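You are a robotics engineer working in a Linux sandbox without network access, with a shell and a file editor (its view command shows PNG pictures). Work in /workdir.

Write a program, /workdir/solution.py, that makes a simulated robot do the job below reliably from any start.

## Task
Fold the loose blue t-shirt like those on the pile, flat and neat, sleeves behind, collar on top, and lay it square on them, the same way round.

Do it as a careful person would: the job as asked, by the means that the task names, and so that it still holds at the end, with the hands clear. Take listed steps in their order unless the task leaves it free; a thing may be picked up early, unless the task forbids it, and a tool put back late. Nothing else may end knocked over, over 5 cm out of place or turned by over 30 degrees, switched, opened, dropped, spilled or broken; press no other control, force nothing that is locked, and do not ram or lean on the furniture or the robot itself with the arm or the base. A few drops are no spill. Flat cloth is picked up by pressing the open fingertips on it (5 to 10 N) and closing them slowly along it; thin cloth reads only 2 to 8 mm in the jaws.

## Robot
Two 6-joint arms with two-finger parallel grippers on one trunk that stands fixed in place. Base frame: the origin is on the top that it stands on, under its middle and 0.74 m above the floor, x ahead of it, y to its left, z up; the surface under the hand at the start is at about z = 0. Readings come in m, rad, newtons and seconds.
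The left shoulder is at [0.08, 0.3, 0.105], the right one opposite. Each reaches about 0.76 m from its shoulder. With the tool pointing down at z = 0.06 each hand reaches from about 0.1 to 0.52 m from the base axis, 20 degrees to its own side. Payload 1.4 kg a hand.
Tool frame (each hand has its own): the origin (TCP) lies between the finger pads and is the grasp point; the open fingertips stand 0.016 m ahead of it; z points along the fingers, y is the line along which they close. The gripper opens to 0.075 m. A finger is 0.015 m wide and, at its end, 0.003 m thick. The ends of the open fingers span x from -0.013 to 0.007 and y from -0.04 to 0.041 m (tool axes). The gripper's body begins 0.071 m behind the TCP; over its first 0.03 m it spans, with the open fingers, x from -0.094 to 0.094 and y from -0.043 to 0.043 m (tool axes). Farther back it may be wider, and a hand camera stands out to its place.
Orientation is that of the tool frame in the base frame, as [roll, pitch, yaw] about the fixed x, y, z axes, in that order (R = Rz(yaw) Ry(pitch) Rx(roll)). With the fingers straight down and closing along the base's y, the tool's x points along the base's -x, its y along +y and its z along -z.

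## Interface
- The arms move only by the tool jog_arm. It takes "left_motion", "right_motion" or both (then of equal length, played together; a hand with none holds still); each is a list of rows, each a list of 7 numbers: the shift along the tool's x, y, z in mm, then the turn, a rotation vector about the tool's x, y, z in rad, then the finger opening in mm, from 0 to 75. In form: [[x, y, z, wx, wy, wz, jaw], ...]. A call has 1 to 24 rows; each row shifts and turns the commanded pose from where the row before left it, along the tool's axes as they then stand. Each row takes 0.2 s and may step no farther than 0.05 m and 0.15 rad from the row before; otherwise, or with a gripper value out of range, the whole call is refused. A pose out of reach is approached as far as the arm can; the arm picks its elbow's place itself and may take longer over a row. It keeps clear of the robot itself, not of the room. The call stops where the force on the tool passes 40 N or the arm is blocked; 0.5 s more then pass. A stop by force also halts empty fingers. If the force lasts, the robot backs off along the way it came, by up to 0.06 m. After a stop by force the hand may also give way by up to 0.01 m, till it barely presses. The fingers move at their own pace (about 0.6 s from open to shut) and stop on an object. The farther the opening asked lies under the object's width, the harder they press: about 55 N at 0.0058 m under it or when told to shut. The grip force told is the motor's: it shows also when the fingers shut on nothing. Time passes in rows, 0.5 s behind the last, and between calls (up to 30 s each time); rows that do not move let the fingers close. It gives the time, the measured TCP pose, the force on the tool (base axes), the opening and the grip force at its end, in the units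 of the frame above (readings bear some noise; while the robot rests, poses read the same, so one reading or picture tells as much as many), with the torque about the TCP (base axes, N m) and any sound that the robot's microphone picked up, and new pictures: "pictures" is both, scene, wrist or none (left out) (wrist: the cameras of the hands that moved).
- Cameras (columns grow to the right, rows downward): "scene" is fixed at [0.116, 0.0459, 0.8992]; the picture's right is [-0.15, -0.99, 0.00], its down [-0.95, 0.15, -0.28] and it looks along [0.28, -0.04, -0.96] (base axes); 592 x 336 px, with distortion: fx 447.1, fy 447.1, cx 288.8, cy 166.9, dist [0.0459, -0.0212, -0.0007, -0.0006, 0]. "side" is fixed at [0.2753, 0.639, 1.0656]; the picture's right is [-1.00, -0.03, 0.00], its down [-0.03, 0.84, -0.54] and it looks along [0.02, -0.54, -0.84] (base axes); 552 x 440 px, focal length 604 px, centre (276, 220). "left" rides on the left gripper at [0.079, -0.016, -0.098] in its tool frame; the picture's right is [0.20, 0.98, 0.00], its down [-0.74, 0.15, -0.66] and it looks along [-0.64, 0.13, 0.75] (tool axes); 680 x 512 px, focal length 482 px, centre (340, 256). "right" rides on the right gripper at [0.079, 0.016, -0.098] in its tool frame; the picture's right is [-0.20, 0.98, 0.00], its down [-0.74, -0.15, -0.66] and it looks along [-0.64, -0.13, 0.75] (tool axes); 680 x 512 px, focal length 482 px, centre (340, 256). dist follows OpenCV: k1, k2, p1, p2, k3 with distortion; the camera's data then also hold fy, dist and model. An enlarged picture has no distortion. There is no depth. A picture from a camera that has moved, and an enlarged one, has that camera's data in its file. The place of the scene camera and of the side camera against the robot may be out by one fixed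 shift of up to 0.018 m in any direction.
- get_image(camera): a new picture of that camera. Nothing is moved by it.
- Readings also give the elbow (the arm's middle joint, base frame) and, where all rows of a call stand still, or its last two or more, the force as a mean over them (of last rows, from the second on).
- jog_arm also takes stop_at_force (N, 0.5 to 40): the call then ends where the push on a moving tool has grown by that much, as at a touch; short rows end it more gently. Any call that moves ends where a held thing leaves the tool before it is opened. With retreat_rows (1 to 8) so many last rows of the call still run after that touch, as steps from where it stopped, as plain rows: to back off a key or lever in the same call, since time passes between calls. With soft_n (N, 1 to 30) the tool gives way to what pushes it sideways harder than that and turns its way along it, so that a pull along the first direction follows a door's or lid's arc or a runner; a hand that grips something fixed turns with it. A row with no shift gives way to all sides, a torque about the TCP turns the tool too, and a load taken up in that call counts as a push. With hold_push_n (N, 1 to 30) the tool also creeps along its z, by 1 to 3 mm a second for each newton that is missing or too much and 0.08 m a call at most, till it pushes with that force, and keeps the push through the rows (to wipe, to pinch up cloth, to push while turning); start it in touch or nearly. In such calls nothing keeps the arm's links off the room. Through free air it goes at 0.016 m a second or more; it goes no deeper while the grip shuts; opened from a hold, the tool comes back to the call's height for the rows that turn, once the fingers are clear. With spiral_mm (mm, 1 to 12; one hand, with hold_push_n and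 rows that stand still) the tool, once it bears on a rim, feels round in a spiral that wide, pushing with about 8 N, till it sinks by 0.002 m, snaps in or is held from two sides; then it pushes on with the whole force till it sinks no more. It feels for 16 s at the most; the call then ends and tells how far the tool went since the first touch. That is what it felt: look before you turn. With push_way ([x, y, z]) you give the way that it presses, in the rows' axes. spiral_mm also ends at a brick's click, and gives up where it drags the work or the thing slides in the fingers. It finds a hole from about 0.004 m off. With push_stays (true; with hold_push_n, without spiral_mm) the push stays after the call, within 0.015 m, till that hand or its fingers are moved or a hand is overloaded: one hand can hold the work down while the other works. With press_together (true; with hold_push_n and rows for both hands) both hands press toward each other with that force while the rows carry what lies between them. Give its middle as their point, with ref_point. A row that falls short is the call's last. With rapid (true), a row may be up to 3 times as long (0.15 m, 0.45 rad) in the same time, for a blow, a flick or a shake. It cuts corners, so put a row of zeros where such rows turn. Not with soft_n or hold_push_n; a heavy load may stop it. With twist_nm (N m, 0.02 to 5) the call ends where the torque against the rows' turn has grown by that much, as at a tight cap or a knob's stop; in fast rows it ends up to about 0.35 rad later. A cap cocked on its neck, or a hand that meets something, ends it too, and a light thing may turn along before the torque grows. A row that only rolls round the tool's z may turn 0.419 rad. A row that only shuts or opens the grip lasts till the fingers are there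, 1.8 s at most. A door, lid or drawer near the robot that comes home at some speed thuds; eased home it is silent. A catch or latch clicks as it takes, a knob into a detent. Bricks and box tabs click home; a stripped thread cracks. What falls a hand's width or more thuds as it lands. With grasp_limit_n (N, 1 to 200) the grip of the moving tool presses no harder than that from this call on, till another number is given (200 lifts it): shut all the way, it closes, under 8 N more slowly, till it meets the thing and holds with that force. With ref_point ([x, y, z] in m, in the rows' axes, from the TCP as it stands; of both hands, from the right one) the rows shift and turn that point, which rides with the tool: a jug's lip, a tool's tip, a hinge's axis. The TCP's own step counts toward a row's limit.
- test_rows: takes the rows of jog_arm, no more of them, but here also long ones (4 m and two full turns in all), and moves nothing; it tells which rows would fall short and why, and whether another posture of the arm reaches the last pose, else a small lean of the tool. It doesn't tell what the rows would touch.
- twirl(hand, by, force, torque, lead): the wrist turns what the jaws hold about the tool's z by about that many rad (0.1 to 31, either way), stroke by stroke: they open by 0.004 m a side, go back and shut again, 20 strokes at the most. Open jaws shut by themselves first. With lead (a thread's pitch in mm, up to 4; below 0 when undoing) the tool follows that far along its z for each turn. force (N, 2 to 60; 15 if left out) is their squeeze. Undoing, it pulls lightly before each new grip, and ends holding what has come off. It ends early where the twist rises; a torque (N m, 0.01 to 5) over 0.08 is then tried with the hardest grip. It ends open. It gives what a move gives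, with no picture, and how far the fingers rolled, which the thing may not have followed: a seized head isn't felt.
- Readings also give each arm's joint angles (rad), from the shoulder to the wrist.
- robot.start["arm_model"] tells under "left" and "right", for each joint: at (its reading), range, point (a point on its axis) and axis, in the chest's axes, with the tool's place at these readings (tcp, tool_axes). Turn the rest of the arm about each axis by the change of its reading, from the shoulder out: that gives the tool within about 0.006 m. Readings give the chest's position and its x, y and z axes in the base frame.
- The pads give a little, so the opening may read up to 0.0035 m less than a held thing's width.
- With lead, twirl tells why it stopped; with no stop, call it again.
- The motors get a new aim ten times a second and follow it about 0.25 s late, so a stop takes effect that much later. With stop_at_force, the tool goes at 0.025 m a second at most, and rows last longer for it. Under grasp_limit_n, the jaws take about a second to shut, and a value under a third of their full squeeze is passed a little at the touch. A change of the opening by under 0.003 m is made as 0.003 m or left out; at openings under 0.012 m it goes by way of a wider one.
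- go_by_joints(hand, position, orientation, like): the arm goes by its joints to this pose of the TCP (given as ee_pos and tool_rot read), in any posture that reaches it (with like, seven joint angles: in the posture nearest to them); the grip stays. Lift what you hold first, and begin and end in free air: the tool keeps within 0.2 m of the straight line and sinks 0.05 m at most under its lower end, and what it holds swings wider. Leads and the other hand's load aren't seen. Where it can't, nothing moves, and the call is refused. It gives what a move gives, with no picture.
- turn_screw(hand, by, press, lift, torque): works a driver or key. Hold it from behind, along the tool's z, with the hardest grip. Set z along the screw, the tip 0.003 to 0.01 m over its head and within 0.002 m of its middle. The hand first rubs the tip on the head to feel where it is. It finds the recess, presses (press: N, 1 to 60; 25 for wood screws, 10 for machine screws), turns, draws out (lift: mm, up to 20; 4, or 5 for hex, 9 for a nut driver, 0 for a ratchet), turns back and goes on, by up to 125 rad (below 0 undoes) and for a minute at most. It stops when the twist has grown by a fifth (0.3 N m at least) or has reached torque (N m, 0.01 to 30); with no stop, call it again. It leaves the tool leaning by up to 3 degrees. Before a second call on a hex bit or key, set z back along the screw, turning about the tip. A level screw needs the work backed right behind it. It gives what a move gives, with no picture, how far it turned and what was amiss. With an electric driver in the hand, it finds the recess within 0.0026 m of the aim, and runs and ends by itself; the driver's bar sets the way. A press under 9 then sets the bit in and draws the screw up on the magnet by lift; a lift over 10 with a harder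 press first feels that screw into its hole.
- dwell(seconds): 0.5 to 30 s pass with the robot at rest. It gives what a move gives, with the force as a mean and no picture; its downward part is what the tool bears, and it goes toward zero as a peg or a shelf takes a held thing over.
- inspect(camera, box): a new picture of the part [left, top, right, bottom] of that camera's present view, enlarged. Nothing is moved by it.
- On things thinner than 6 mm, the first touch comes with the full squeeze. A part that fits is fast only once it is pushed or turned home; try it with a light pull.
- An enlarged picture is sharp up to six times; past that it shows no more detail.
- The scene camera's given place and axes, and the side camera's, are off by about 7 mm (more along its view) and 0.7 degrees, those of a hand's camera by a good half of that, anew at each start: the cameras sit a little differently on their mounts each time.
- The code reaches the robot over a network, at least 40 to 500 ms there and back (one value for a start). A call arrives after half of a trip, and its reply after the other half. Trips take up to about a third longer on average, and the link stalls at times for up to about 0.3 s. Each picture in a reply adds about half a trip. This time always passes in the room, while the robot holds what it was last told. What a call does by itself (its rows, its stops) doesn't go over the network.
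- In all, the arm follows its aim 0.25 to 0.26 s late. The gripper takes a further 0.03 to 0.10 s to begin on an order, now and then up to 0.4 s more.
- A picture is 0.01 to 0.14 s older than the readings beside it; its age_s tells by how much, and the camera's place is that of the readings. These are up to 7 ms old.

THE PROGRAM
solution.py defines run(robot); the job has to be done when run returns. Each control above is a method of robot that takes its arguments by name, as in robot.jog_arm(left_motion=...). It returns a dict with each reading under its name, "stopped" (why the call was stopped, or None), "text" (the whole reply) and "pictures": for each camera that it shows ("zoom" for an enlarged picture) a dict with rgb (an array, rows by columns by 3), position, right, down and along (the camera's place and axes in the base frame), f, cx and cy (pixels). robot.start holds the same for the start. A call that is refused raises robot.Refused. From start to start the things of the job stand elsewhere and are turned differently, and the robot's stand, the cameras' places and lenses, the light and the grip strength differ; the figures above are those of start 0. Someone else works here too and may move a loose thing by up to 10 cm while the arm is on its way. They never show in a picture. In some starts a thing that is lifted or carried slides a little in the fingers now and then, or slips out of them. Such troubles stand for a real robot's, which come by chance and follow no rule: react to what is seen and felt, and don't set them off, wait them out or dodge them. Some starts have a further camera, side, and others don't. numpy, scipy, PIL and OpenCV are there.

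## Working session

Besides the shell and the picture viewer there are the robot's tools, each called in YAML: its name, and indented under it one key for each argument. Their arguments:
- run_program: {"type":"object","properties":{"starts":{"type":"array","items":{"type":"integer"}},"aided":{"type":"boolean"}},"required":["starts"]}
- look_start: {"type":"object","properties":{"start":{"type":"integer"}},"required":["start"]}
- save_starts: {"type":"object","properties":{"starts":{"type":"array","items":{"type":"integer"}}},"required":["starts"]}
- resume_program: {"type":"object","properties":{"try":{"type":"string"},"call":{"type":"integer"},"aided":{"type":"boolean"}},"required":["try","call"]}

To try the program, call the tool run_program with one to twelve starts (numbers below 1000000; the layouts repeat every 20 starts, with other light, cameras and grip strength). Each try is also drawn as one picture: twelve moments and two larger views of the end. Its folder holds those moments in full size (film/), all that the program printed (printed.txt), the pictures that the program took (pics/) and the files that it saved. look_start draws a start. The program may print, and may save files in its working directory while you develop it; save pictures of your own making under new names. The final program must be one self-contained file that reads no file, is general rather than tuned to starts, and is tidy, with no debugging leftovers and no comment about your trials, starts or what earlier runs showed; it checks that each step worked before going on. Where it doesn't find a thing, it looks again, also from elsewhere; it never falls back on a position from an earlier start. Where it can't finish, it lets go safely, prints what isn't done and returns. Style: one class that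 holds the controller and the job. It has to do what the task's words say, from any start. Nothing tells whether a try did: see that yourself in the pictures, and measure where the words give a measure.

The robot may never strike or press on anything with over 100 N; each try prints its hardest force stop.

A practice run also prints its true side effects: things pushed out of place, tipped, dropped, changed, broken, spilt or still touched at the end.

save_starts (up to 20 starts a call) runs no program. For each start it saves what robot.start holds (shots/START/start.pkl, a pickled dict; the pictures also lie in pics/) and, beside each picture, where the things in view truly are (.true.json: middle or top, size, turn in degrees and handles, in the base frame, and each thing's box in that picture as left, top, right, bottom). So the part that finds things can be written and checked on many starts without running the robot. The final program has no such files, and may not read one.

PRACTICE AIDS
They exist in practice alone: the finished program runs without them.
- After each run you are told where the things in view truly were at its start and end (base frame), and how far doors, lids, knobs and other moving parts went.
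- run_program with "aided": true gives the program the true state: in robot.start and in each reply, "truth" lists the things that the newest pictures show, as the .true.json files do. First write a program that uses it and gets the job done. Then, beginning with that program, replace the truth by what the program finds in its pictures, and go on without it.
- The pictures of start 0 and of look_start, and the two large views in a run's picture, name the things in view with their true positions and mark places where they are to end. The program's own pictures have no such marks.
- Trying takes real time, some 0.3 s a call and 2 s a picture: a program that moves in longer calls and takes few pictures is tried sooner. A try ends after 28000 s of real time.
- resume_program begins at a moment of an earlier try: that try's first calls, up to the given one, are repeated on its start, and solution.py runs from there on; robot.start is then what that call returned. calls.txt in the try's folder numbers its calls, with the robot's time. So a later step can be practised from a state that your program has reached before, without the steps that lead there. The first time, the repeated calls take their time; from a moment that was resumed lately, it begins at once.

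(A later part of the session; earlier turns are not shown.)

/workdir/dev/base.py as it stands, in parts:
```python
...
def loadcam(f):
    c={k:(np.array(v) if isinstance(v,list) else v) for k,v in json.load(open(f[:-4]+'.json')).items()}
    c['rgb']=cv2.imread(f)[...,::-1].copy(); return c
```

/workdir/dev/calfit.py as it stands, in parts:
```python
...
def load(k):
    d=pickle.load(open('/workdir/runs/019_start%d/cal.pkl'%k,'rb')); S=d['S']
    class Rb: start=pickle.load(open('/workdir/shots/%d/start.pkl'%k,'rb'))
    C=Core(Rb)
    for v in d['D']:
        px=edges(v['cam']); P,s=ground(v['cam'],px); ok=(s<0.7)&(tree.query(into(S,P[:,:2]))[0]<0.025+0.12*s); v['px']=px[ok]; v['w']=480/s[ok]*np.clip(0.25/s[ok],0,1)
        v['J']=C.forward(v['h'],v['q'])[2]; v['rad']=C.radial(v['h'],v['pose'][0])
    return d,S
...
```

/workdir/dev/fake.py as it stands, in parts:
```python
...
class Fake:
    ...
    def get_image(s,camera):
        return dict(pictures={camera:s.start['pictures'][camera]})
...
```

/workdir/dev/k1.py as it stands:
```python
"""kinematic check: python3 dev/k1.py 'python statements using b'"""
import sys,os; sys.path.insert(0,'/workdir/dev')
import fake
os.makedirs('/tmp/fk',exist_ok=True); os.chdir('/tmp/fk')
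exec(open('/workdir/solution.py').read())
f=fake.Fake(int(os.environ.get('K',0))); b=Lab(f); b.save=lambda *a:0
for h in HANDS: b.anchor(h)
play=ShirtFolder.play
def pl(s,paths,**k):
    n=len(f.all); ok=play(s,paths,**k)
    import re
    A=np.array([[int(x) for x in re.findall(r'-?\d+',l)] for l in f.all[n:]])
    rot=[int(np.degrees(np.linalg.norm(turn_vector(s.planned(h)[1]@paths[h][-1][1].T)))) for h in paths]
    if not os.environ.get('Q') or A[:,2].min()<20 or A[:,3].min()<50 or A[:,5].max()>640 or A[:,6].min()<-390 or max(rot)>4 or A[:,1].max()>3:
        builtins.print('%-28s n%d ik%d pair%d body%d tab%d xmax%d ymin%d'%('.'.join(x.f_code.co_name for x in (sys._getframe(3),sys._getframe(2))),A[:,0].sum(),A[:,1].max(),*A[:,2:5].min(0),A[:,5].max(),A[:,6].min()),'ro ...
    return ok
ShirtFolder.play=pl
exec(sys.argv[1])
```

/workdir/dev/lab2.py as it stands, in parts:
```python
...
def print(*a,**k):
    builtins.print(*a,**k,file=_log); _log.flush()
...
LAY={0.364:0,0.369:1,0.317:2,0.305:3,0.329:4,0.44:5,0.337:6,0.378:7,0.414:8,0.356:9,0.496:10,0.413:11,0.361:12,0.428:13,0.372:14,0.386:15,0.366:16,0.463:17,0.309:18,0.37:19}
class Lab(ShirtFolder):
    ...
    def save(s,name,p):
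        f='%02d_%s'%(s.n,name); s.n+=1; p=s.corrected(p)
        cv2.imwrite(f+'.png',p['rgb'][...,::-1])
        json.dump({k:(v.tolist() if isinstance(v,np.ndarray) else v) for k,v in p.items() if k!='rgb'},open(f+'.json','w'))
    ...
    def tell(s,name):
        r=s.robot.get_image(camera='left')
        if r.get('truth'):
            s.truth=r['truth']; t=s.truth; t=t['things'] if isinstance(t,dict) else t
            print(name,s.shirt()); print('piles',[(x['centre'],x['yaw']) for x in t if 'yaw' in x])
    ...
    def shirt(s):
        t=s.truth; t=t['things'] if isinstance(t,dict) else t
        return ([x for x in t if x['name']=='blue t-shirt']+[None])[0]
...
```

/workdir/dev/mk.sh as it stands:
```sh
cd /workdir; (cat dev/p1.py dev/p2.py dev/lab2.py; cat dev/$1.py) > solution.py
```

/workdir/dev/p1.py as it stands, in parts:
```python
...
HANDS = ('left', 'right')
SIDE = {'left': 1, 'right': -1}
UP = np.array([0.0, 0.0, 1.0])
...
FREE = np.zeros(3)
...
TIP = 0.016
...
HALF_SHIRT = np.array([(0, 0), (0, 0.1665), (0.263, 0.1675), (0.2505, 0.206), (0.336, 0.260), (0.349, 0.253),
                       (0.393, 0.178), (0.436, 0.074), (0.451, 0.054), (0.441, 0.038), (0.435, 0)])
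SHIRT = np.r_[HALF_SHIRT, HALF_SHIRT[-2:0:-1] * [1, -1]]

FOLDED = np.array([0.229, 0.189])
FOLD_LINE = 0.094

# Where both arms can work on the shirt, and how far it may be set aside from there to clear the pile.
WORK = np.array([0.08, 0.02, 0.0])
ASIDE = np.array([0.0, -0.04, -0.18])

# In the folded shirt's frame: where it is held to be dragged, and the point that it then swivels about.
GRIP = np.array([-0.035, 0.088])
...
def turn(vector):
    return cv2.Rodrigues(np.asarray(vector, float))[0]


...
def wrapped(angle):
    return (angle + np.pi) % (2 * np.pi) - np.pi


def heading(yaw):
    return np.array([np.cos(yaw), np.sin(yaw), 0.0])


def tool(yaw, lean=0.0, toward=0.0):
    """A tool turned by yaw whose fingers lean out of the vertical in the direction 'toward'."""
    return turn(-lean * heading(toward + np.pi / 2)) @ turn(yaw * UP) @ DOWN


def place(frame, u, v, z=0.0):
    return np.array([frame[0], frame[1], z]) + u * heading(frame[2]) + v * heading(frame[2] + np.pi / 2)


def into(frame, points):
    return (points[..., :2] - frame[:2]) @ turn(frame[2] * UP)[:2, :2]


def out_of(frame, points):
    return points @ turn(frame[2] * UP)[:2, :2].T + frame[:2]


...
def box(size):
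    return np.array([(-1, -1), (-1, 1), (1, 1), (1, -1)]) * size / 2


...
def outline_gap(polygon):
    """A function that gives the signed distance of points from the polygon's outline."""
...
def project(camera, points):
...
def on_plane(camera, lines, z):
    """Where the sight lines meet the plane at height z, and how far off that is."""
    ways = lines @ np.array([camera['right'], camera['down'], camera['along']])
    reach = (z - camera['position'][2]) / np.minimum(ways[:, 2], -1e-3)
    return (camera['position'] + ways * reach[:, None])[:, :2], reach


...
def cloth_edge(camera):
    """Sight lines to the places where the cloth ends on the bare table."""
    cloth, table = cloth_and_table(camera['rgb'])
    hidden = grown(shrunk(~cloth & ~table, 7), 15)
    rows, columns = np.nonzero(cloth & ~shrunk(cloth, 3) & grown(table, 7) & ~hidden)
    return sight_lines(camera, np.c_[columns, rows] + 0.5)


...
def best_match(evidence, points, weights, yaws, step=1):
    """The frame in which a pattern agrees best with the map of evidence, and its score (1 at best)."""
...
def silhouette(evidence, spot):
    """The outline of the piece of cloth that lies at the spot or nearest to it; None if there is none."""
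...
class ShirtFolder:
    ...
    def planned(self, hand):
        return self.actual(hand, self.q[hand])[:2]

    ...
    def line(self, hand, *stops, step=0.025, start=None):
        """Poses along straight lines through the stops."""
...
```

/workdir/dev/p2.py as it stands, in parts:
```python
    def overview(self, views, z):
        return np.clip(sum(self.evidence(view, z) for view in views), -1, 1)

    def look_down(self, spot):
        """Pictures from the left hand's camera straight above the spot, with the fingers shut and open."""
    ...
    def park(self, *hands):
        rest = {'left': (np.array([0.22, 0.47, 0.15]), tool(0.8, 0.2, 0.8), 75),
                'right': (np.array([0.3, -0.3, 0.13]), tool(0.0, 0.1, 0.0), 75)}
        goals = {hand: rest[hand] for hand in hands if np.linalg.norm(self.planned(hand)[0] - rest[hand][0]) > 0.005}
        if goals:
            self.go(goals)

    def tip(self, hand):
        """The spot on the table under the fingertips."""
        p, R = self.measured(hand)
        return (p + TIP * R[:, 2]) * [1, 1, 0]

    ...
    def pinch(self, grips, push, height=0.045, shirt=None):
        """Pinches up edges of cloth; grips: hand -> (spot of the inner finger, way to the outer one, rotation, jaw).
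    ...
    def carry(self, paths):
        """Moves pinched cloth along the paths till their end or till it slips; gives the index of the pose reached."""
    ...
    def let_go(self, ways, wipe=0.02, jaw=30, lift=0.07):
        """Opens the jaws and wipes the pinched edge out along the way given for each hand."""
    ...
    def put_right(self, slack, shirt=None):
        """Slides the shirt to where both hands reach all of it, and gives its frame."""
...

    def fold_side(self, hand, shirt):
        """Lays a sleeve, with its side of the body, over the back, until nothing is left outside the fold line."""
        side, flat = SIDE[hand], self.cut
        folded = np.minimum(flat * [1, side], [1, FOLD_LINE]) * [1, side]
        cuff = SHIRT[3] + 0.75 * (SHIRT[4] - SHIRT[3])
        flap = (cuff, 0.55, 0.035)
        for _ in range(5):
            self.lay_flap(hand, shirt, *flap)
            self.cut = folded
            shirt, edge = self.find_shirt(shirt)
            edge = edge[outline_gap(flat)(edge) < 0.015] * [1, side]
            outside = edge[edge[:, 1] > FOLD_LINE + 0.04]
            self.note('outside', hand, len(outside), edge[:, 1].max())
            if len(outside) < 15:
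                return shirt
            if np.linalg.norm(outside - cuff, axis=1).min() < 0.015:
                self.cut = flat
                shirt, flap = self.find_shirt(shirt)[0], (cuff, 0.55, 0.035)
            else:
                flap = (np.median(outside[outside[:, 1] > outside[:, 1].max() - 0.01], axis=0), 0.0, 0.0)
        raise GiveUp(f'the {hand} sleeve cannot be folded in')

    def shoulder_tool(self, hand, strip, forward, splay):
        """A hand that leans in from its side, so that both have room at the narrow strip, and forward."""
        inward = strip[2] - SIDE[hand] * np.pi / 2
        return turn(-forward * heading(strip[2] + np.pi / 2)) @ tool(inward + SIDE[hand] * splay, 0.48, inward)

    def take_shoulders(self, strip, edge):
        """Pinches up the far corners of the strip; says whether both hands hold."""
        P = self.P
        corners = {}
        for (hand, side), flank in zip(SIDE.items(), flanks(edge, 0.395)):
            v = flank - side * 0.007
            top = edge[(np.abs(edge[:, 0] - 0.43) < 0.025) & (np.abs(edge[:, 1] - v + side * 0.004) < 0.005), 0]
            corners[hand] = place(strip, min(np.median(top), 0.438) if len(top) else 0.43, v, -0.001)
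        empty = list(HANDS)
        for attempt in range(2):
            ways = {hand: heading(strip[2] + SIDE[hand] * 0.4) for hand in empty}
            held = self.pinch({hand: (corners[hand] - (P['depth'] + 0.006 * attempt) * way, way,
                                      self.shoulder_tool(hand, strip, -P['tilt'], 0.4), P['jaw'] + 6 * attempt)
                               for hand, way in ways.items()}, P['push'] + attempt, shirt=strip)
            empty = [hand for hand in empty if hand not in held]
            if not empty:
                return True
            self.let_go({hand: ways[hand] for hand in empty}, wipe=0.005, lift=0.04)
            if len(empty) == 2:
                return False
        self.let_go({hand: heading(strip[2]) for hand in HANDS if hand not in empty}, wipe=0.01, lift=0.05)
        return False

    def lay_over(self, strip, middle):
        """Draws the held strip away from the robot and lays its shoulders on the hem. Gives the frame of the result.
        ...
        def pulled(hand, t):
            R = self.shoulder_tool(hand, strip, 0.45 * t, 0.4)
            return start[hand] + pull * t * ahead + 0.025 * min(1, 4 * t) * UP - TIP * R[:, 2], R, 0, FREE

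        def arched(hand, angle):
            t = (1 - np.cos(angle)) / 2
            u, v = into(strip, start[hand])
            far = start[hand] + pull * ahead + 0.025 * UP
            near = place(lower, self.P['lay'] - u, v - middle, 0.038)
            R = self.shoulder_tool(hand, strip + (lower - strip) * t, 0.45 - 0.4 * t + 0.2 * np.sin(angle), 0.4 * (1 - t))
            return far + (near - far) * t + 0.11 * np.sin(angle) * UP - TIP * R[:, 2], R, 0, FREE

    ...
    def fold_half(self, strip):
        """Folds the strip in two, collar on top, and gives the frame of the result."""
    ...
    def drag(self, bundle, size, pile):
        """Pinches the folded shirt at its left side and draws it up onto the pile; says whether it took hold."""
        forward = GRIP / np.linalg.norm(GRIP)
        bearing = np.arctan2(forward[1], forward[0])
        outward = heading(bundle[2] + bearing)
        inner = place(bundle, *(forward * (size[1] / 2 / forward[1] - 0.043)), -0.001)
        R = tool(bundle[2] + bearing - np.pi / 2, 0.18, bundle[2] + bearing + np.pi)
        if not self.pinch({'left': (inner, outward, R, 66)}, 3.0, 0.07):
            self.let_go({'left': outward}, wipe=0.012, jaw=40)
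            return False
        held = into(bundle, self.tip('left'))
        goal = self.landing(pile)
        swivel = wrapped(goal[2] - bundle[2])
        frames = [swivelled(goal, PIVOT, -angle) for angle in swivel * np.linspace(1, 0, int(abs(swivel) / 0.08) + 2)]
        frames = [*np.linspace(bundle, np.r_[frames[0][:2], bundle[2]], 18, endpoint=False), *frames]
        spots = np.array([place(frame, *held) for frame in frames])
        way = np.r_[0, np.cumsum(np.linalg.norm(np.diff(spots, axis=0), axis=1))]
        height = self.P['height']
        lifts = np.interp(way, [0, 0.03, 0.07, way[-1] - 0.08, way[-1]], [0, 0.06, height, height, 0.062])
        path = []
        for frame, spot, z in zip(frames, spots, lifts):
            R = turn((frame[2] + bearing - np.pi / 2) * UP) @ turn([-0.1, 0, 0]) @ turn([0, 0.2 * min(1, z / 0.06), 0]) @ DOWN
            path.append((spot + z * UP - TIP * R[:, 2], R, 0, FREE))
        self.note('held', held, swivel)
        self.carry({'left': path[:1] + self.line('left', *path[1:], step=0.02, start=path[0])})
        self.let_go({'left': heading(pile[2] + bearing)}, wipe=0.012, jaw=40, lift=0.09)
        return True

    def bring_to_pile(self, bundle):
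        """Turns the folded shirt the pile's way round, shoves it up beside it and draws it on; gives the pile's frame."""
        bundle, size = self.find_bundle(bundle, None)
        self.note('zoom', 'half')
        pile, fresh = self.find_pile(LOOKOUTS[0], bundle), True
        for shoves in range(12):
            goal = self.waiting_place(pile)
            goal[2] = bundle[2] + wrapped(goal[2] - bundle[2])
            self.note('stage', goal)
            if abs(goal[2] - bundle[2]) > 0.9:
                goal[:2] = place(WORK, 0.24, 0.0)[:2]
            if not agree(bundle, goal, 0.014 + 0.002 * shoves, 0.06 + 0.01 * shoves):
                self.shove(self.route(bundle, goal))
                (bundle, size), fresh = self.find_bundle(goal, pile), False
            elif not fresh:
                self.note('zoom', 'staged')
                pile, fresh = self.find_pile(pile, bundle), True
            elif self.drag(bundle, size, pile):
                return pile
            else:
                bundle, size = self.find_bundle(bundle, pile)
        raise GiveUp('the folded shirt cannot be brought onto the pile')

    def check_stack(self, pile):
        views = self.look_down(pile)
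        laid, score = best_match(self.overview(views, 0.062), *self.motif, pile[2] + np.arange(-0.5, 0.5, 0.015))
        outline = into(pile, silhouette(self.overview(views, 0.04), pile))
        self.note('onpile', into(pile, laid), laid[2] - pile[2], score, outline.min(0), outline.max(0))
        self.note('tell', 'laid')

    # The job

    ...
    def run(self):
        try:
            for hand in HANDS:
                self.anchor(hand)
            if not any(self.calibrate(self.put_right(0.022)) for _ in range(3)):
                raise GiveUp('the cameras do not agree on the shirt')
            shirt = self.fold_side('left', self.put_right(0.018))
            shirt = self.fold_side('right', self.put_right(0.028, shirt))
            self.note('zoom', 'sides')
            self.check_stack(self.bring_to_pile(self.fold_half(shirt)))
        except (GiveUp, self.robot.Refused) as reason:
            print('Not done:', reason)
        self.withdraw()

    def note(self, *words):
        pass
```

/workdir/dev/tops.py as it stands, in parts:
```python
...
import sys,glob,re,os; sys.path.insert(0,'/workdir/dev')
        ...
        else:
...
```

View /tmp/a.png

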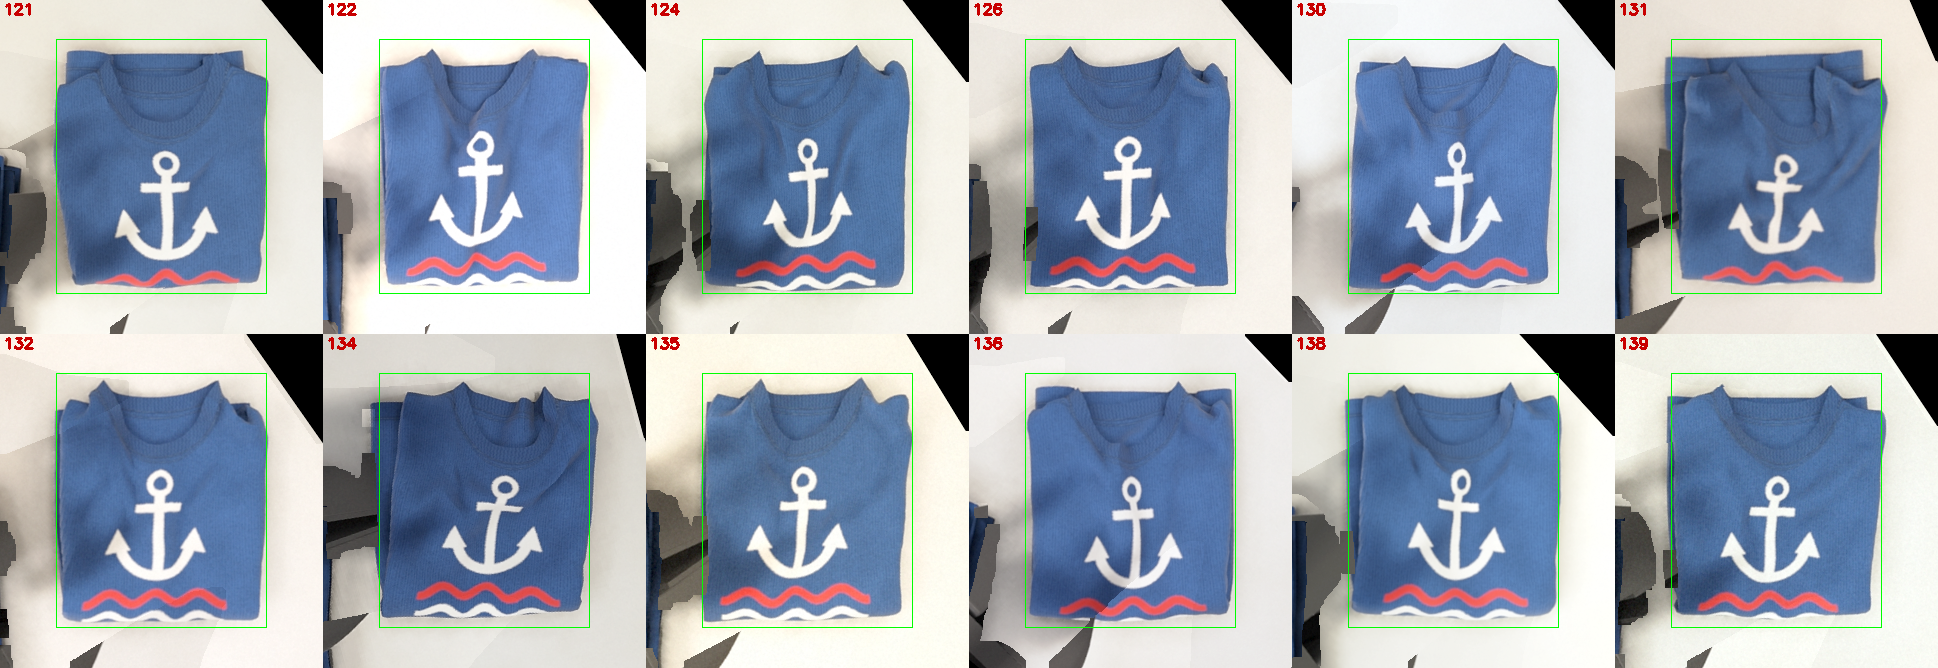

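```bash
cd /workdir; for n in 121 124 131 135 126 132; do echo == $n; awk '/^sides/{f=1} /lay_over/{f=0} f' runs/025_start$n/log.txt | grep -v "^sides" | cut -c1-150 | grep -E "^    r|shirt|STOP" | sed -n '2,12p'; done; BOX=0.38,0.58,-0.12,0.16 RES=0.0009 python3 dev/tops.py /tmp/a.png 6 sides runs/025_*
```

```text
== 121
    r p[ 494 -147   69] err[1 3 3] rot[ 1 -1  0] F[-10  -2  -2] w62.1
shirt [ 0.088 -0.014 -0.099] 0.81
    r p[ 492 -148   23] err[-1  2  2] rot[0 0 0] F[-6 -2  6] w61.8
    r p[ 491 -147   23] err[3 0 2] rot[ 0 -1  0] F[10 -2  8] w50.2
    r p[ 465 -133   21] err[1 2 6] rot[ 1  0 -1] F[6 0 9] w0.0
    r p[ 477 -138   62] err[4 2 6] rot[ 0 -2  0] F[-5  0 -3] w30.0
    r p[ 490 -149   70] err[-1 -1  3] rot[ 0 -1  0] F[-10  -1  -2] w68.0
shirt [ 0.089 -0.014 -0.1  ] 0.79
    r p[ 490 -148   24] err[-1  0  2] rot[0 0 0] F[-1  0  9] w67.8
    r p[ 487 -145   23] err[2 0 2] rot[ 0 -1  0] F[ 9 -3  8] w56.2
    r p[ 459 -128   21] err[-1  4  5] rot[ 1  0 -1] F[ 6  0 10] w1.9
== 124
    r p[ 489 -180   69] err[2 2 3] rot[ 0 -1  0] F[-7 -1 -2] w54.0
shirt [ 0.088 -0.014 -0.183] 0.85
    r p[ 486 -180   22] err[-1  2  2] rot[0 0 1] F[-1 -1  7] w53.9
    r p[ 484 -178   22] err[3 1 2] rot[ 0 -1  0] F[ 8 -3  6] w42.1
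    r p[ 465 -166   20] err[4 2 5] rot[ 1 -1  0] F[6 0 6] w0.0
    r p[ 475 -171   61] err[5 3 5] rot[ 1 -2  0] F[-3  0 -2] w29.8
    r p[ 489 -179   74] err[5 1 7] rot[ 1 -2  0] F[-7  0 -2] w59.8
shirt [ 0.089 -0.016 -0.173] 0.84
    r p[ 483 -181   23] err[0 0 2] rot[0 0 0] F[-1  1  7] w59.7
    r p[ 481 -177   22] err[2 0 2] rot[ 0 -1  0] F[ 8 -3  8] w47.9
    r p[ 457 -161   20] err[1 3 4] rot[1 0 0] F[ 6 -1  8] w1.6
== 131
    r p[ 497 -141   73] err[2 0 5] rot[ 0 -1  0] F[-6 -1 -2] w54.0
shirt [ 0.091  0.009 -0.138] 0.88
    r p[ 495 -139   26] err[0 1 3] rot[0 0 1] F[ 3 -1  9] w53.6
    r p[ 495 -138   25] err[ 5 -1  4] rot[ 0 -1  0] F[11 -2  7] w42.0
    r p[ 474 -125   23] err[6 1 7] rot[ 1 -1 -1] F[7 0 7] w0.0
    r p[ 481 -127   63] err[5 4 8] rot[ 2 -2  0] F[-8 -1 -2] w30.4
    r p[ 496 -136   75] err[3 3 7] rot[ 1 -1  0] F[-12  -3  -3] w60.0
shirt [ 0.091  0.008 -0.129] 0.86
    r p[ 493 -137   27] err[1 2 3] rot[1 0 1] F[3 2 8] w60.0
    r p[ 491 -133   27] err[3 3 5] rot[ 1 -1  0] F[10 -2  7] w48.0
    r p[ 468 -123   20] err[4 3 5] rot[1 0 0] F[8 0 7] w0.0
== 135
    r p[ 499 -134   72] err[2 4 7] rot[ 0 -1  1] F[-9 -2 -2] w54.4
shirt [ 0.091  0.008 -0.126] 0.84
    r p[ 497 -136   23] err[0 2 2] rot[0 0 1] F[3 0 7] w54.3
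    r p[ 495 -134   23] err[3 1 3] rot[ 1 -1  0] F[ 9 -1  5] w42.6
    r p[ 479 -124   21] err[8 1 5] rot[ 1 -1 -1] F[8 0 6] w1.3
    r p[ 484 -128   62] err[4 2 7] rot[ 0 -2  0] F[-4  0 -2] w30.3
    r p[ 495 -137   72] err[ 1 -1  6] rot[ 0 -1  0] F[-4  0  0] w60.3
shirt [ 0.095  0.021 -0.156] 0.83
    r p[ 494 -138   22] err[-1 -2  1] rot[0 0 0] F[-4  0  6] w60.1
    r p[ 492 -134   23] err[3 0 3] rot[ 0 -1  0] F[ 9 -3  6] w48.4
    r p[ 468 -121   21] err[2 0 6] rot[ 1  0 -1] F[6 1 8] w0.0
== 126
    r p[500 -52  75] err[-3  3  9] rot[0 0 1] F[-7 -3 -1] w62.5
shirt [0.082 0.028 0.022] 0.83
    r p[500 -50  27] err[-3  4  6] rot[ 0 -1  1] F[5 2 5] w62.5
    r p[499 -50  26] err[1 2 6] rot[1 0 0] F[11  2  8] w50.5
    r p[481 -42  24] err[7 3 8] rot[ 1 -2  0] F[10  2  8] w5.0
== 132
    r p[ 483 -156   70] err[2 1 3] rot[ 0 -1  0] F[-8 -2 -2] w61.8
shirt [ 0.091  0.007 -0.179] 0.87
    r p[ 481 -156   19] err[ 0  1 -2] rot[0 0 1] F[0 0 5] w61.8
    r p[ 479 -154   19] err[ 3 -1 -1] rot[1 0 0] F[ 9 -2  4] w49.9
    r p[ 454 -139   18] err[2 1 2] rot[1 0 0] F[6 0 6] w3.2
```

View /tmp/a.png

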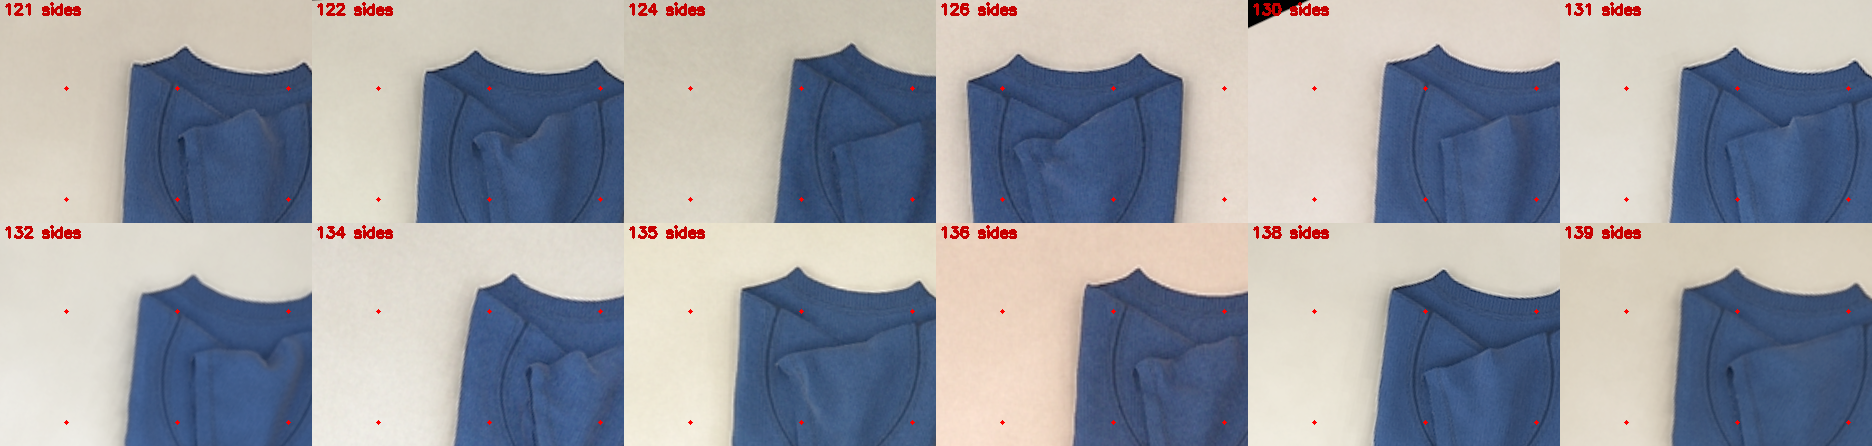

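```bash
cd /workdir; for d in runs/025_*; do echo $d $(grep -E "^(work|outside)" $d/log.txt | cut -c1-40 | tr '\n' ' '); done; python3 - <<'EOF'
import sys,glob; sys.path.insert(0,'/workdir/dev')
from base import loadcam
exec(open('dev/p1.py').read().split('class GiveUp')[0])
c=loadcam(sorted(glob.glob('runs/025_start138/0*_scene.png'))[0])
pts=on_plane(c,cloth_edge(c),0.003)[0]
im=c['rgb'].copy(); 
for p in project(c,np.c_[pts,0*pts[:,0]+0.003]): cv2.circle(im,tuple(p.astype(int)),0,(255,0,0),-1)
cv2.imwrite('/tmp/a.png',cv2.resize(im[...,::-1],None,fx=1.5,fy=1.5))
g=outline_gap(np.minimum(SHIRT,[1,FOLD_LINE])); print(g(np.array([[0.3,0.4],[0.2,0.5],[0.5,0.4],[0.35,0.3]])))
g=outline_gap(SHIRT); print(g(np.array([[0.3,0.4],[0.2,0.5],[0.5,0.4],[0.35,0.35],[0.1,0.45],[0.37,0.45]])))
EOF
```

```text
runs/025_start121 work [0.08 0.02 0. ] work [0.08 0.02 0. ] work [0.08 0.02 0. ] outside left 0 0.09844604413776707 work [ 0.08 -0.008 -0.125] work [ 0.08 -0.02 -0.18] outside right 0 0.09880447895716536
runs/025_start122 work [0.08 0.02 0. ] work [0.08 0.02 0. ] work [0.08 0.02 0. ] outside left 0 0.10354575912265698 work [ 0.08 -0.002 -0.097] work [ 0.08 -0.02 -0.18] outside right 0 0.09548758902442045
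runs/025_start124 work [ 0.08 0.002 -0.083] work [ 0.08 0.002 -0.083] work [ 0.08 0.008 -0.055] outside left 0 0.10061450356109923 work [ 0.08 -0.02 -0.18] work [ 0.08 -0.02 -0.18] outside right 0 0.0961657963683312
runs/025_start126 work [ 0.08 0.017 -0.014] work [ 0.08 0.017 -0.014] work [0.08 0.02 0. ] outside left 0 0.09751166126205228 work [ 0.08 0.014 -0.028] outside right 0 0.09514341232631625
runs/025_start130 work [0.08 0.02 0. ] work [0.08 0.02 0. ] work [0.08 0.02 0. ] work [0.08 0.02 0. ] outside left 0 0.0973887057653779 work [ 0.08 -0.008 -0.125] work [ 0.08 -0.02 -0.18] outside right 0 0.09776894378187549
runs/025_start131 work [0.08 0.02 0. ] work [0.08 0.02 0. ] work [0.08 0.02 0. ] work [0.08 0.02 0. ] outside left 0 0.0992175040948986 work [ 0.08 -0.005 -0.111] work [ 0.08 -0.02 -0.18] outside right 0 0.09591861788778012
runs/025_start132 work [0.08 0.02 0. ] work [0.08 0.02 0. ] work [0.08 0.02 0. ] work [0.08 0.02 0. ] outside left 0 0.09868868188608654 work [ 0.08 -0.008 -0.125] work [ 0.08 -0.02 -0.18] outside right 0 0.09787168522833861
runs/025_start134 work [ 0.08 0.014 -0.028] work [ 0.08 0.014 -0.028] work [ 0.08 0.014 -0.028] work [ 0.08 0.014 -0.028] outside left 0 0.09851439959730385 work [ 0.08 -0.014 -0.152] work [ 0.08 -0.02 -0.18] outside right 0 0.09707748937092552
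runs/025_start135 work [0.08 0.02 0. ] work [0.08 0.02 0. ] work [0.08 0.02 0. ] outside left 0 0.09944384528364053 work [ 0.08 -0.002 -0.097] work [ 0.08 -0.02 -0.18] outside right 0 0.09757069404680047
runs/025_start136 work [0.08 0.02 0. ] work [0.08 0.02 0. ] work [0.08 0.02 0. ] work [0.08 0.02 0. ] outside left 0 0.0969878947318921 work [ 0.08 -0.011 -0.138] work [ 0.08 -0.02 -0.18] outside right 0 0.09537789304629973
runs/025_start138 work [0.08 0.02 0. ] work [0.08 0.02 0. ] outside left 0 0.0975372938940394 work [ 0.08 -0.008 -0.125] work [ 0.08 0.011 -0.042] outside right 0 0.09444836612242662
runs/025_start139 work [0.08 0.02 0. ] work [0.08 0.02 0. ] work [0.08 0.02 0. ] work [0.08 0.02 0. ] outside left 0 0.09825736532100748 work [ 0.08 -0.005 -0.111] work [ 0.08 -0.02 -0.18] outside right 0 0.09804002122940189
[0.30600007 0.40600007 0.32416817 0.206     ]
[0.14455449 0.27585503 0.2107368  0.09108238 0.2831181  0.19301813]
```

View /tmp/a.png

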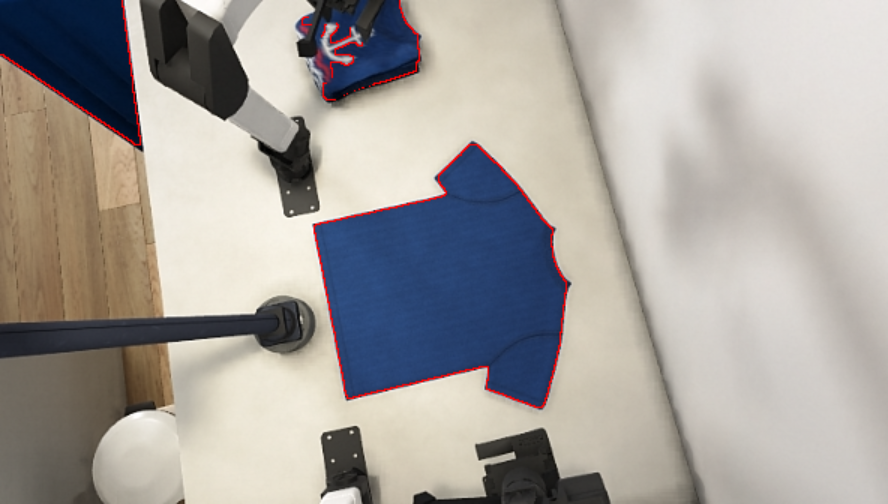

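```bash
cd /workdir; python3 - <<'EOF'
s=open('dev/p1.py').read()
s=s.replace('''SHIRT = np.r_[HALF_SHIRT, HALF_SHIRT[-2:0:-1] * [1, -1]]

FOLDED = np.array([0.229, 0.189])
FOLD_LINE = 0.094
''','''FOLD_LINE = 0.094
HALF_STRIP = np.r_[[(0, 0), (0, FOLD_LINE), (0.428, FOLD_LINE)], HALF_SHIRT[7:]]
# Its outline when flat, with the left side folded in, and with both; and its size when folded in two.
SHIRT, ONE_SLEEVE, STRIP = (np.r_[left, right[-2:0:-1] * [1, -1]] for left, right in
                            ((HALF_SHIRT, HALF_SHIRT), (HALF_STRIP, HALF_SHIRT), (HALF_STRIP, HALF_STRIP)))
FOLDED = np.array([0.229, 0.189])
''')
open('dev/p1.py','w').write(s)
s=open('dev/p2.py').read()
s=s.replace('''    def fold_side(self, hand, shirt):''','''    def fold_side(self, hand, shirt, folded):''')
s=s.replace('''        folded = np.minimum(flat * [1, side], [1, FOLD_LINE]) * [1, side]
''','')
s=s.replace("self.fold_side('left', self.put_right(0.018))","self.fold_side('left', self.put_right(0.018), ONE_SLEEVE)")
s=s.replace("self.fold_side('right', self.put_right(0.028, shirt))","self.fold_side('right', self.put_right(0.028, shirt), STRIP)")
s=s.replace("def shoulder_tool(self, hand, strip, forward, splay):","def shoulder_tool(self, hand, strip, forward, splay):")
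s=s.replace("tool(inward + SIDE[hand] * splay, 0.48, inward)","tool(inward + SIDE[hand] * splay, self.P['lean'], inward)")
s=s.replace("v = flank - side * 0.007\n","v = flank - side * P['inset']\n")
s=s.replace("heading(strip[2] + SIDE[hand] * 0.4) for","heading(strip[2] + SIDE[hand] * P['splay']) for")
s=s.replace("-P['tilt'], 0.4)","-P['tilt'], P['splay'])")
s=s.replace("self.shoulder_tool(hand, strip, 0.45 * t, 0.4)","self.shoulder_tool(hand, strip, 0.45 * t, self.P['splay'])")
s=s.replace("0.2 * np.sin(angle), 0.4 * (1 - t))","0.2 * np.sin(angle), self.P['splay'] * (1 - t))")
s=s.replace('''            u, v = into(strip, start[hand])
            far = start[hand] + pull * ahead + 0.025 * UP
            near = place(lower, self.P['lay'] - u, v - middle, 0.038)
''','''            far = start[hand] + pull * ahead + 0.025 * UP
            near = place(lower, self.P['lay'] - into(lower, far)[0], into(strip, far)[1] - middle, 0.038)
''')
s=s.replace('''        self.carry({'left': path[:1] + self.line('left', *path[1:], step=0.02, start=path[0])})
''','''        path = path[:1] + self.line('left', *path[1:], step=0.02, start=path[0])
        for part in np.array_split(np.arange(len(path)), 4):
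            self.carry({'left': [path[i] for i in part]})
            self.note('tell', 'dragging')
''')
a=s.index("    def check_stack("); b=s.index("    # The job")
s=s[:a]+'''    def best_tug(self, laid, size, goal):
        """The point of the rim, its outward way and the pull on it that bring the corners nearest to their goal."""
        corners = box(size)
        wanted = (into(laid, out_of(goal, corners)) - corners).ravel()
        rims = [((u, side * size[1] / 2), (0, side)) for side in (1, -1) for u in (-0.07, -0.035, 0, 0.035, 0.06)]
        rims += [((-size[0] / 2, v), (-1, 0)) for v in np.linspace(-0.06, 0.06, 5)]
        rims += [((size[0] / 2 - 0.018, v), (1, 0)) for v in (-0.075, 0.075)]
        options = []
        for rim, outward in np.array(rims):
            held = rim - 0.03 * outward
            spin = held[::-1] * [-1, 1] / (held @ held + 0.0056)
            motion = np.concatenate([np.eye(2) + np.outer((corner - held)[::-1] * [-1, 1], spin) for corner in corners])
            axes = np.array([outward, outward[::-1]]).T
            fit = lsq_linear(motion @ axes, wanted, bounds=([0.002, -0.03], [0.1, 0.03]))
            if np.hypot(*(out_of(laid, held) - self.model['left']['point'][0, :2])) > 0.17:
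                options.append((fit.cost + 0.3 * fit.x[1] ** 2, rim, outward, axes @ fit.x, spin @ axes @ fit.x))
        return min(options, key=lambda option: option[0])[1:]

    def tug(self, laid, size, goal):
        """Pinches the rim of the shirt on the pile and draws it toward its goal."""
        rim, outward, pull, spin = self.best_tug(laid, size, goal)
        bearing = laid[2] + np.arctan2(outward[1], outward[0])
        spot = place(laid, *(rim - self.P['tug_depth'] * outward), PILE_TOP - 0.001)
        radial = self.radial('left', spot)
        R = tool(radial + wrapped(2 * (bearing + np.pi / 2 - radial)) / 2, self.P['tug_tilt'], bearing + np.pi)
        self.note('tug', rim, outward, pull, spin)
        if self.pinch({'left': (spot, heading(bearing), R, self.P['tug_jaw'])}, 2.5):
            start = self.tip('left') + PILE_TOP * UP
            way = np.r_[out_of(np.array([0, 0, laid[2]]), pull + 0.012 * outward), 0]
            R0 = self.planned('left')[1]
            poses = [(start + t * way + z * UP, turn(t * spin * UP) @ R0) for t, z in
                     ((0, 0), (0.1, 0.012), (0.3, 0.022), (0.55, 0.025), (0.8, 0.024), (1, 0.02), (1, 0.02))]
            self.carry({'left': [(tip - TIP * R[:, 2], R, 0, FREE) for tip, R in poses]})
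        self.let_go({'left': heading(bearing)}, wipe=0.012, jaw=40, lift=0.07)

    def check_stack(self, pile, size):
        goal = np.r_[place(pile, 0.006, 0.006)[:2], pile[2] + 0.04]
        for tugs in range(3):
            views = self.look_down(pile)
            laid, score = best_match(self.overview(views, 0.062), *self.motif, pile[2] + np.arange(-0.5, 0.5, 0.015))
            outline = into(pile, silhouette(self.overview(views, 0.045), pile))
            self.note('onpile', into(pile, laid), round(laid[2] - pile[2], 2), round(score, 2), outline.min(0), outline.max(0))
            self.note('tell', 'laid')
            if tugs == 2 or (tugs and np.abs(into(goal, out_of(laid, box(size))) - box(size)).max() < 0.008):
                return
            self.tug(laid, size, goal)

'''+s[b:]
s=s.replace('''            elif self.drag(bundle, size, pile):
                return pile
''','''            elif self.drag(bundle, size, pile):
                return pile, size
''').replace("self.check_stack(self.bring_to_pile(self.fold_half(shirt)))","self.check_stack(*self.bring_to_pile(self.fold_half(shirt)))")
open('dev/p2.py','w').write(s)
s=open('dev/p1.py').read()
s=s.replace("FOLDED = np.array([0.229, 0.189])\n","FOLDED = np.array([0.229, 0.189])\nPILE_TOP = 0.042\n")
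open('dev/p1.py','w').write(s)
s=open('dev/lab2.py').read()
import re
s=re.sub(r"    P=dict\(.*\)\n","    P=dict(mirror=0.21,depth=0.042,jaw=62,tilt=0.0,push=2.5,lean=0.48,inset=0.007,splay=0.4,lay=0.429,wipe=0.015,offset=(-0.001,0.018),bias=0.06,height=0.105,tug_depth=0.034,tug_jaw=48,tug_tilt=0.14)\n",s)
s=s.replace("        r=s.robot.get_image(camera='left')\n","        r=s.robot.get_image(camera='scene' if name=='dragging' else 'left')\n        if name=='dragging': s.save(name,dict(r['pictures']['scene'],name='scene')); print('hand',s.tip('left'))\n")
open('dev/lab2.py','w').write(s)
EOF
cat > dev/e21.py <<'EOF'
VS=[dict(),dict(inset=0.014),dict(inset=0.014,splay=0.2,tilt=0.1),dict(inset=0.011,lean=0.38,tilt=0.05)]
def trial(robot):
    b=Lab(robot); k=LAY[b.shirt()['centre'][0]]; ks=[0,2,3,4,5,7,8,9,13,14,15,16]; n=ks.index(k) if k in ks else k
    V=dict(VS[n%4],**[dict(),dict(tug_tilt=0.08),dict(tug_tilt=0.18,tug_jaw=54,tug_depth=0.038)][n%3],height=[0.105,0.125][(n//4+n)%2])
    b.P=dict(b.P,**V); print('variant',V)
    b.run()
EOF
sh dev/mk.sh e21
cat > /tmp/a.py <<'EOF'
b.find_hem=lambda near:near
b.still_lies_at=lambda s:True
b.note=lambda *a:0
def strip_edge():
    c=STRIP; return np.concatenate([np.linspace(a,b_,int(np.linalg.norm(a-b_)/0.002)+2) for a,b_ in zip(c,np.roll(c,1,0))])
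P0=b.P
for V in VS:
    S=WORK; builtins.print('---',V); b.park(*HANDS); b.P=dict(P0,**V)
    b.take_shoulders(S,strip_edge()); C=b.lay_over(S,0); b.park('right')
P=np.load('/workdir/dev/piles.npy'); rng=np.random.default_rng(0)
for k in range(20):
    e=rng.normal(size=3)*[0.012,0.012,0.08]; laid=np.r_[place(P[k],*e[:2])[:2],P[k][2]+e[2]]; sz=np.array([0.218,0.19])
    builtins.print(k,e,*b.best_tug(laid,sz,P[k])); b.look_down(P[k]); b.tug(laid,sz,P[k])
EOF
Q=1 python3 dev/k1.py "exec(open('/tmp/a.py').read())" | grep -v let_go
```

```text
--- {}
--- {'inset': 0.014}
--- {'inset': 0.014, 'splay': 0.2, 'tilt': 0.1}
pinch.press                  n11 ik0 pair39 body177 tab17 xmax643 ymin-345 rot [0, 0]
take_shoulders.pinch         n10 ik0 pair38 body177 tab22 xmax647 ymin-345 rot [0, 0]
--- {'inset': 0.011, 'lean': 0.38, 'tilt': 0.05}
take_shoulders.pinch         n4 ik0 pair17 body167 tab36 xmax634 ymin-345 rot [0, 0]
take_shoulders.pinch         n10 ik0 pair13 body164 tab33 xmax645 ymin-345 rot [0, 0]
lay_over.carry               n10 ik0 pair15 body177 tab33 xmax629 ymin-345 rot [0, 0]
lay_over.carry               n21 ik0 pair0 body93 tab33 xmax629 ymin-358 rot [0, 0]
go.<genexpr>                 n14 ik0 pair14 body78 tab150 xmax444 ymin-358 rot [0]
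0 [ 0.002 -0.002  0.051] [-0.109 -0.06 ] [-1.  0.] [-0.005  0.006] -0.04955634275187781
pinch.press                  n11 ik0 pair417 body37 tab115 xmax229 ymin154 rot [0]
tug.pinch                    n4 ik0 pair423 body47 tab115 xmax246 ymin161 rot [0]
tug.pinch                    n10 ik0 pair412 body33 tab117 xmax251 ymin148 rot [0]
tug.carry                    n7 ik0 pair416 body48 tab123 xmax246 ymin154 rot [0]
1 [ 0.001 -0.006  0.029] [-0.035  0.095] [0. 1.] [0.001 0.007] -0.028711066656175552
2 [ 0.016  0.011 -0.056] [-0.07  -0.095] [ 0. -1.] [-0.009 -0.018] 0.04534964979985954
3 [-0.015 -0.007  0.003] [0.06  0.095] [0. 1.] [0.013 0.01 ] -0.01836891186688934
4 [-0.028 -0.003 -0.1  ] [ 0.091 -0.075] [1. 0.] [0.026 0.004] 0.1448028226879608
5 [-0.009 -0.007 -0.025] [0.06  0.095] [0. 1.] [0.005 0.01 ] 0.016774139052899366
6 [ 0.005  0.013 -0.01 ] [-0.035 -0.095] [ 0. -1.] [-0.005 -0.013] 0.01295484040802601
go.<genexpr>                 n28 ik0 pair435 body46 tab162 xmax402 ymin177 rot [0]
tug.pinch                    n10 ik0 pair508 body45 tab116 xmax406 ymin253 rot [0]
7 [ 0.016 -0.008  0.028] [-0.109  0.03 ] [-1.  0.] [-0.015  0.01 ] -0.028871106338206828
8 [ 0.011  0.001 -0.059] [-0.109  0.03 ] [-1.  0.] [-0.012 -0.006] 0.06346394987060525
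9 [-0.011 -0.005  0.018] [0.091 0.075] [1. 0.] [0.01  0.006] -0.0278620009024662
10 [-0.012 -0.003 -0.013] [0.06  0.095] [0. 1.] [0.008 0.007] -0.007279273855070234
11 [0.006 0.003 0.028] [-0.07  -0.095] [ 0. -1.] [-0.008 -0.002] -0.025692953056732897
pinch.press                  n11 ik0 pair496 body43 tab115 xmax408 ymin237 rot [0]
tug.pinch                    n4 ik0 pair498 body36 tab113 xmax407 ymin239 rot [0]
tug.pinch                    n10 ik0 pair492 body33 tab115 xmax412 ymin232 rot [0]
tug.carry                    n7 ik0 pair497 body41 tab120 xmax408 ymin236 rot [0]
12 [-0.008 -0.002  0.063] [0.091 0.075] [1. 0.] [ 0.012 -0.002] -0.06709563286675124
pinch.press                  n11 ik0 pair510 body177 tab116 xmax419 ymin255 rot [6]
tug.pinch                    n4 ik0 pair510 body177 tab114 xmax415 ymin255 rot [5]
13 [ 0.018 -0.015  0.121] [-0.07   0.095] [0. 1.] [-0.006  0.028] -0.10788891785701385
14 [0.016 0.009 0.021] [-0.035 -0.095] [ 0. -1.] [-0.013 -0.011] -0.04535333289889393
15 [-0.004  0.017  0.157] [ 0.06  -0.095] [ 0. -1.] [-0.008 -0.027] -0.16000928645939086
16 [0.022 0.016 0.029] [-0.109 -0.06 ] [-1.  0.] [-0.024 -0.013] -0.02778929187656666
go.<genexpr>                 n17 ik0 pair421 body39 tab164 xmax274 ymin163 rot [0]
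pinch.press                  n11 ik0 pair488 body29 tab116 xmax267 ymin233 rot [0]
tug.pinch                    n4 ik0 pair495 body31 tab115 xmax276 ymin240 rot [0]
tug.pinch                    n10 ik0 pair494 body30 tab113 xmax290 ymin239 rot [0]
tug.carry                    n7 ik0 pair473 body18 tab120 xmax280 ymin217 rot [0]
17 [-0.014 -0.     0.053] [0.091 0.075] [1. 0.] [ 0.014 -0.   ] -0.07312595656844534
go.<genexpr>                 n17 ik0 pair440 body41 tab211 xmax279 ymin183 rot [0]
18 [-0.015  0.005  0.034] [ 0.06  -0.095] [ 0. -1.] [ 0.009 -0.011] -0.009389532525398524
19 [ 0.008 -0.014 -0.053] [0.    0.095] [0. 1.] [-0.01   0.014] 0.06670087050293978
```

```bash
cd /workdir; sed -i 's/dict(inset=0.011,lean=0.38,tilt=0.05)/dict(inset=0.003,splay=0.7,tilt=-0.1)/' dev/e21.py; sed -i "s/\['point'\]\[0, :2\])) > 0.17/['point'][0, :2])) > 0.185/" dev/p2.py; sh dev/mk.sh e21; Q=1 python3 dev/k1.py "exec(open('/tmp/a.py').read().split('P=np.load')[0])" | grep -v let_go
```

```text
--- {}
--- {'inset': 0.014}
--- {'inset': 0.014, 'splay': 0.2, 'tilt': 0.1}
pinch.press                  n11 ik0 pair39 body177 tab17 xmax643 ymin-345 rot [0, 0]
take_shoulders.pinch         n10 ik0 pair38 body177 tab22 xmax647 ymin-345 rot [0, 0]
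--- {'inset': 0.003, 'splay': 0.7, 'tilt': -0.1}
lay_over.carry               n10 ik0 pair69 body177 tab26 xmax645 ymin-345 rot [0, 0]
lay_over.carry               n21 ik0 pair37 body85 tab26 xmax645 ymin-378 rot [0, 0]
```

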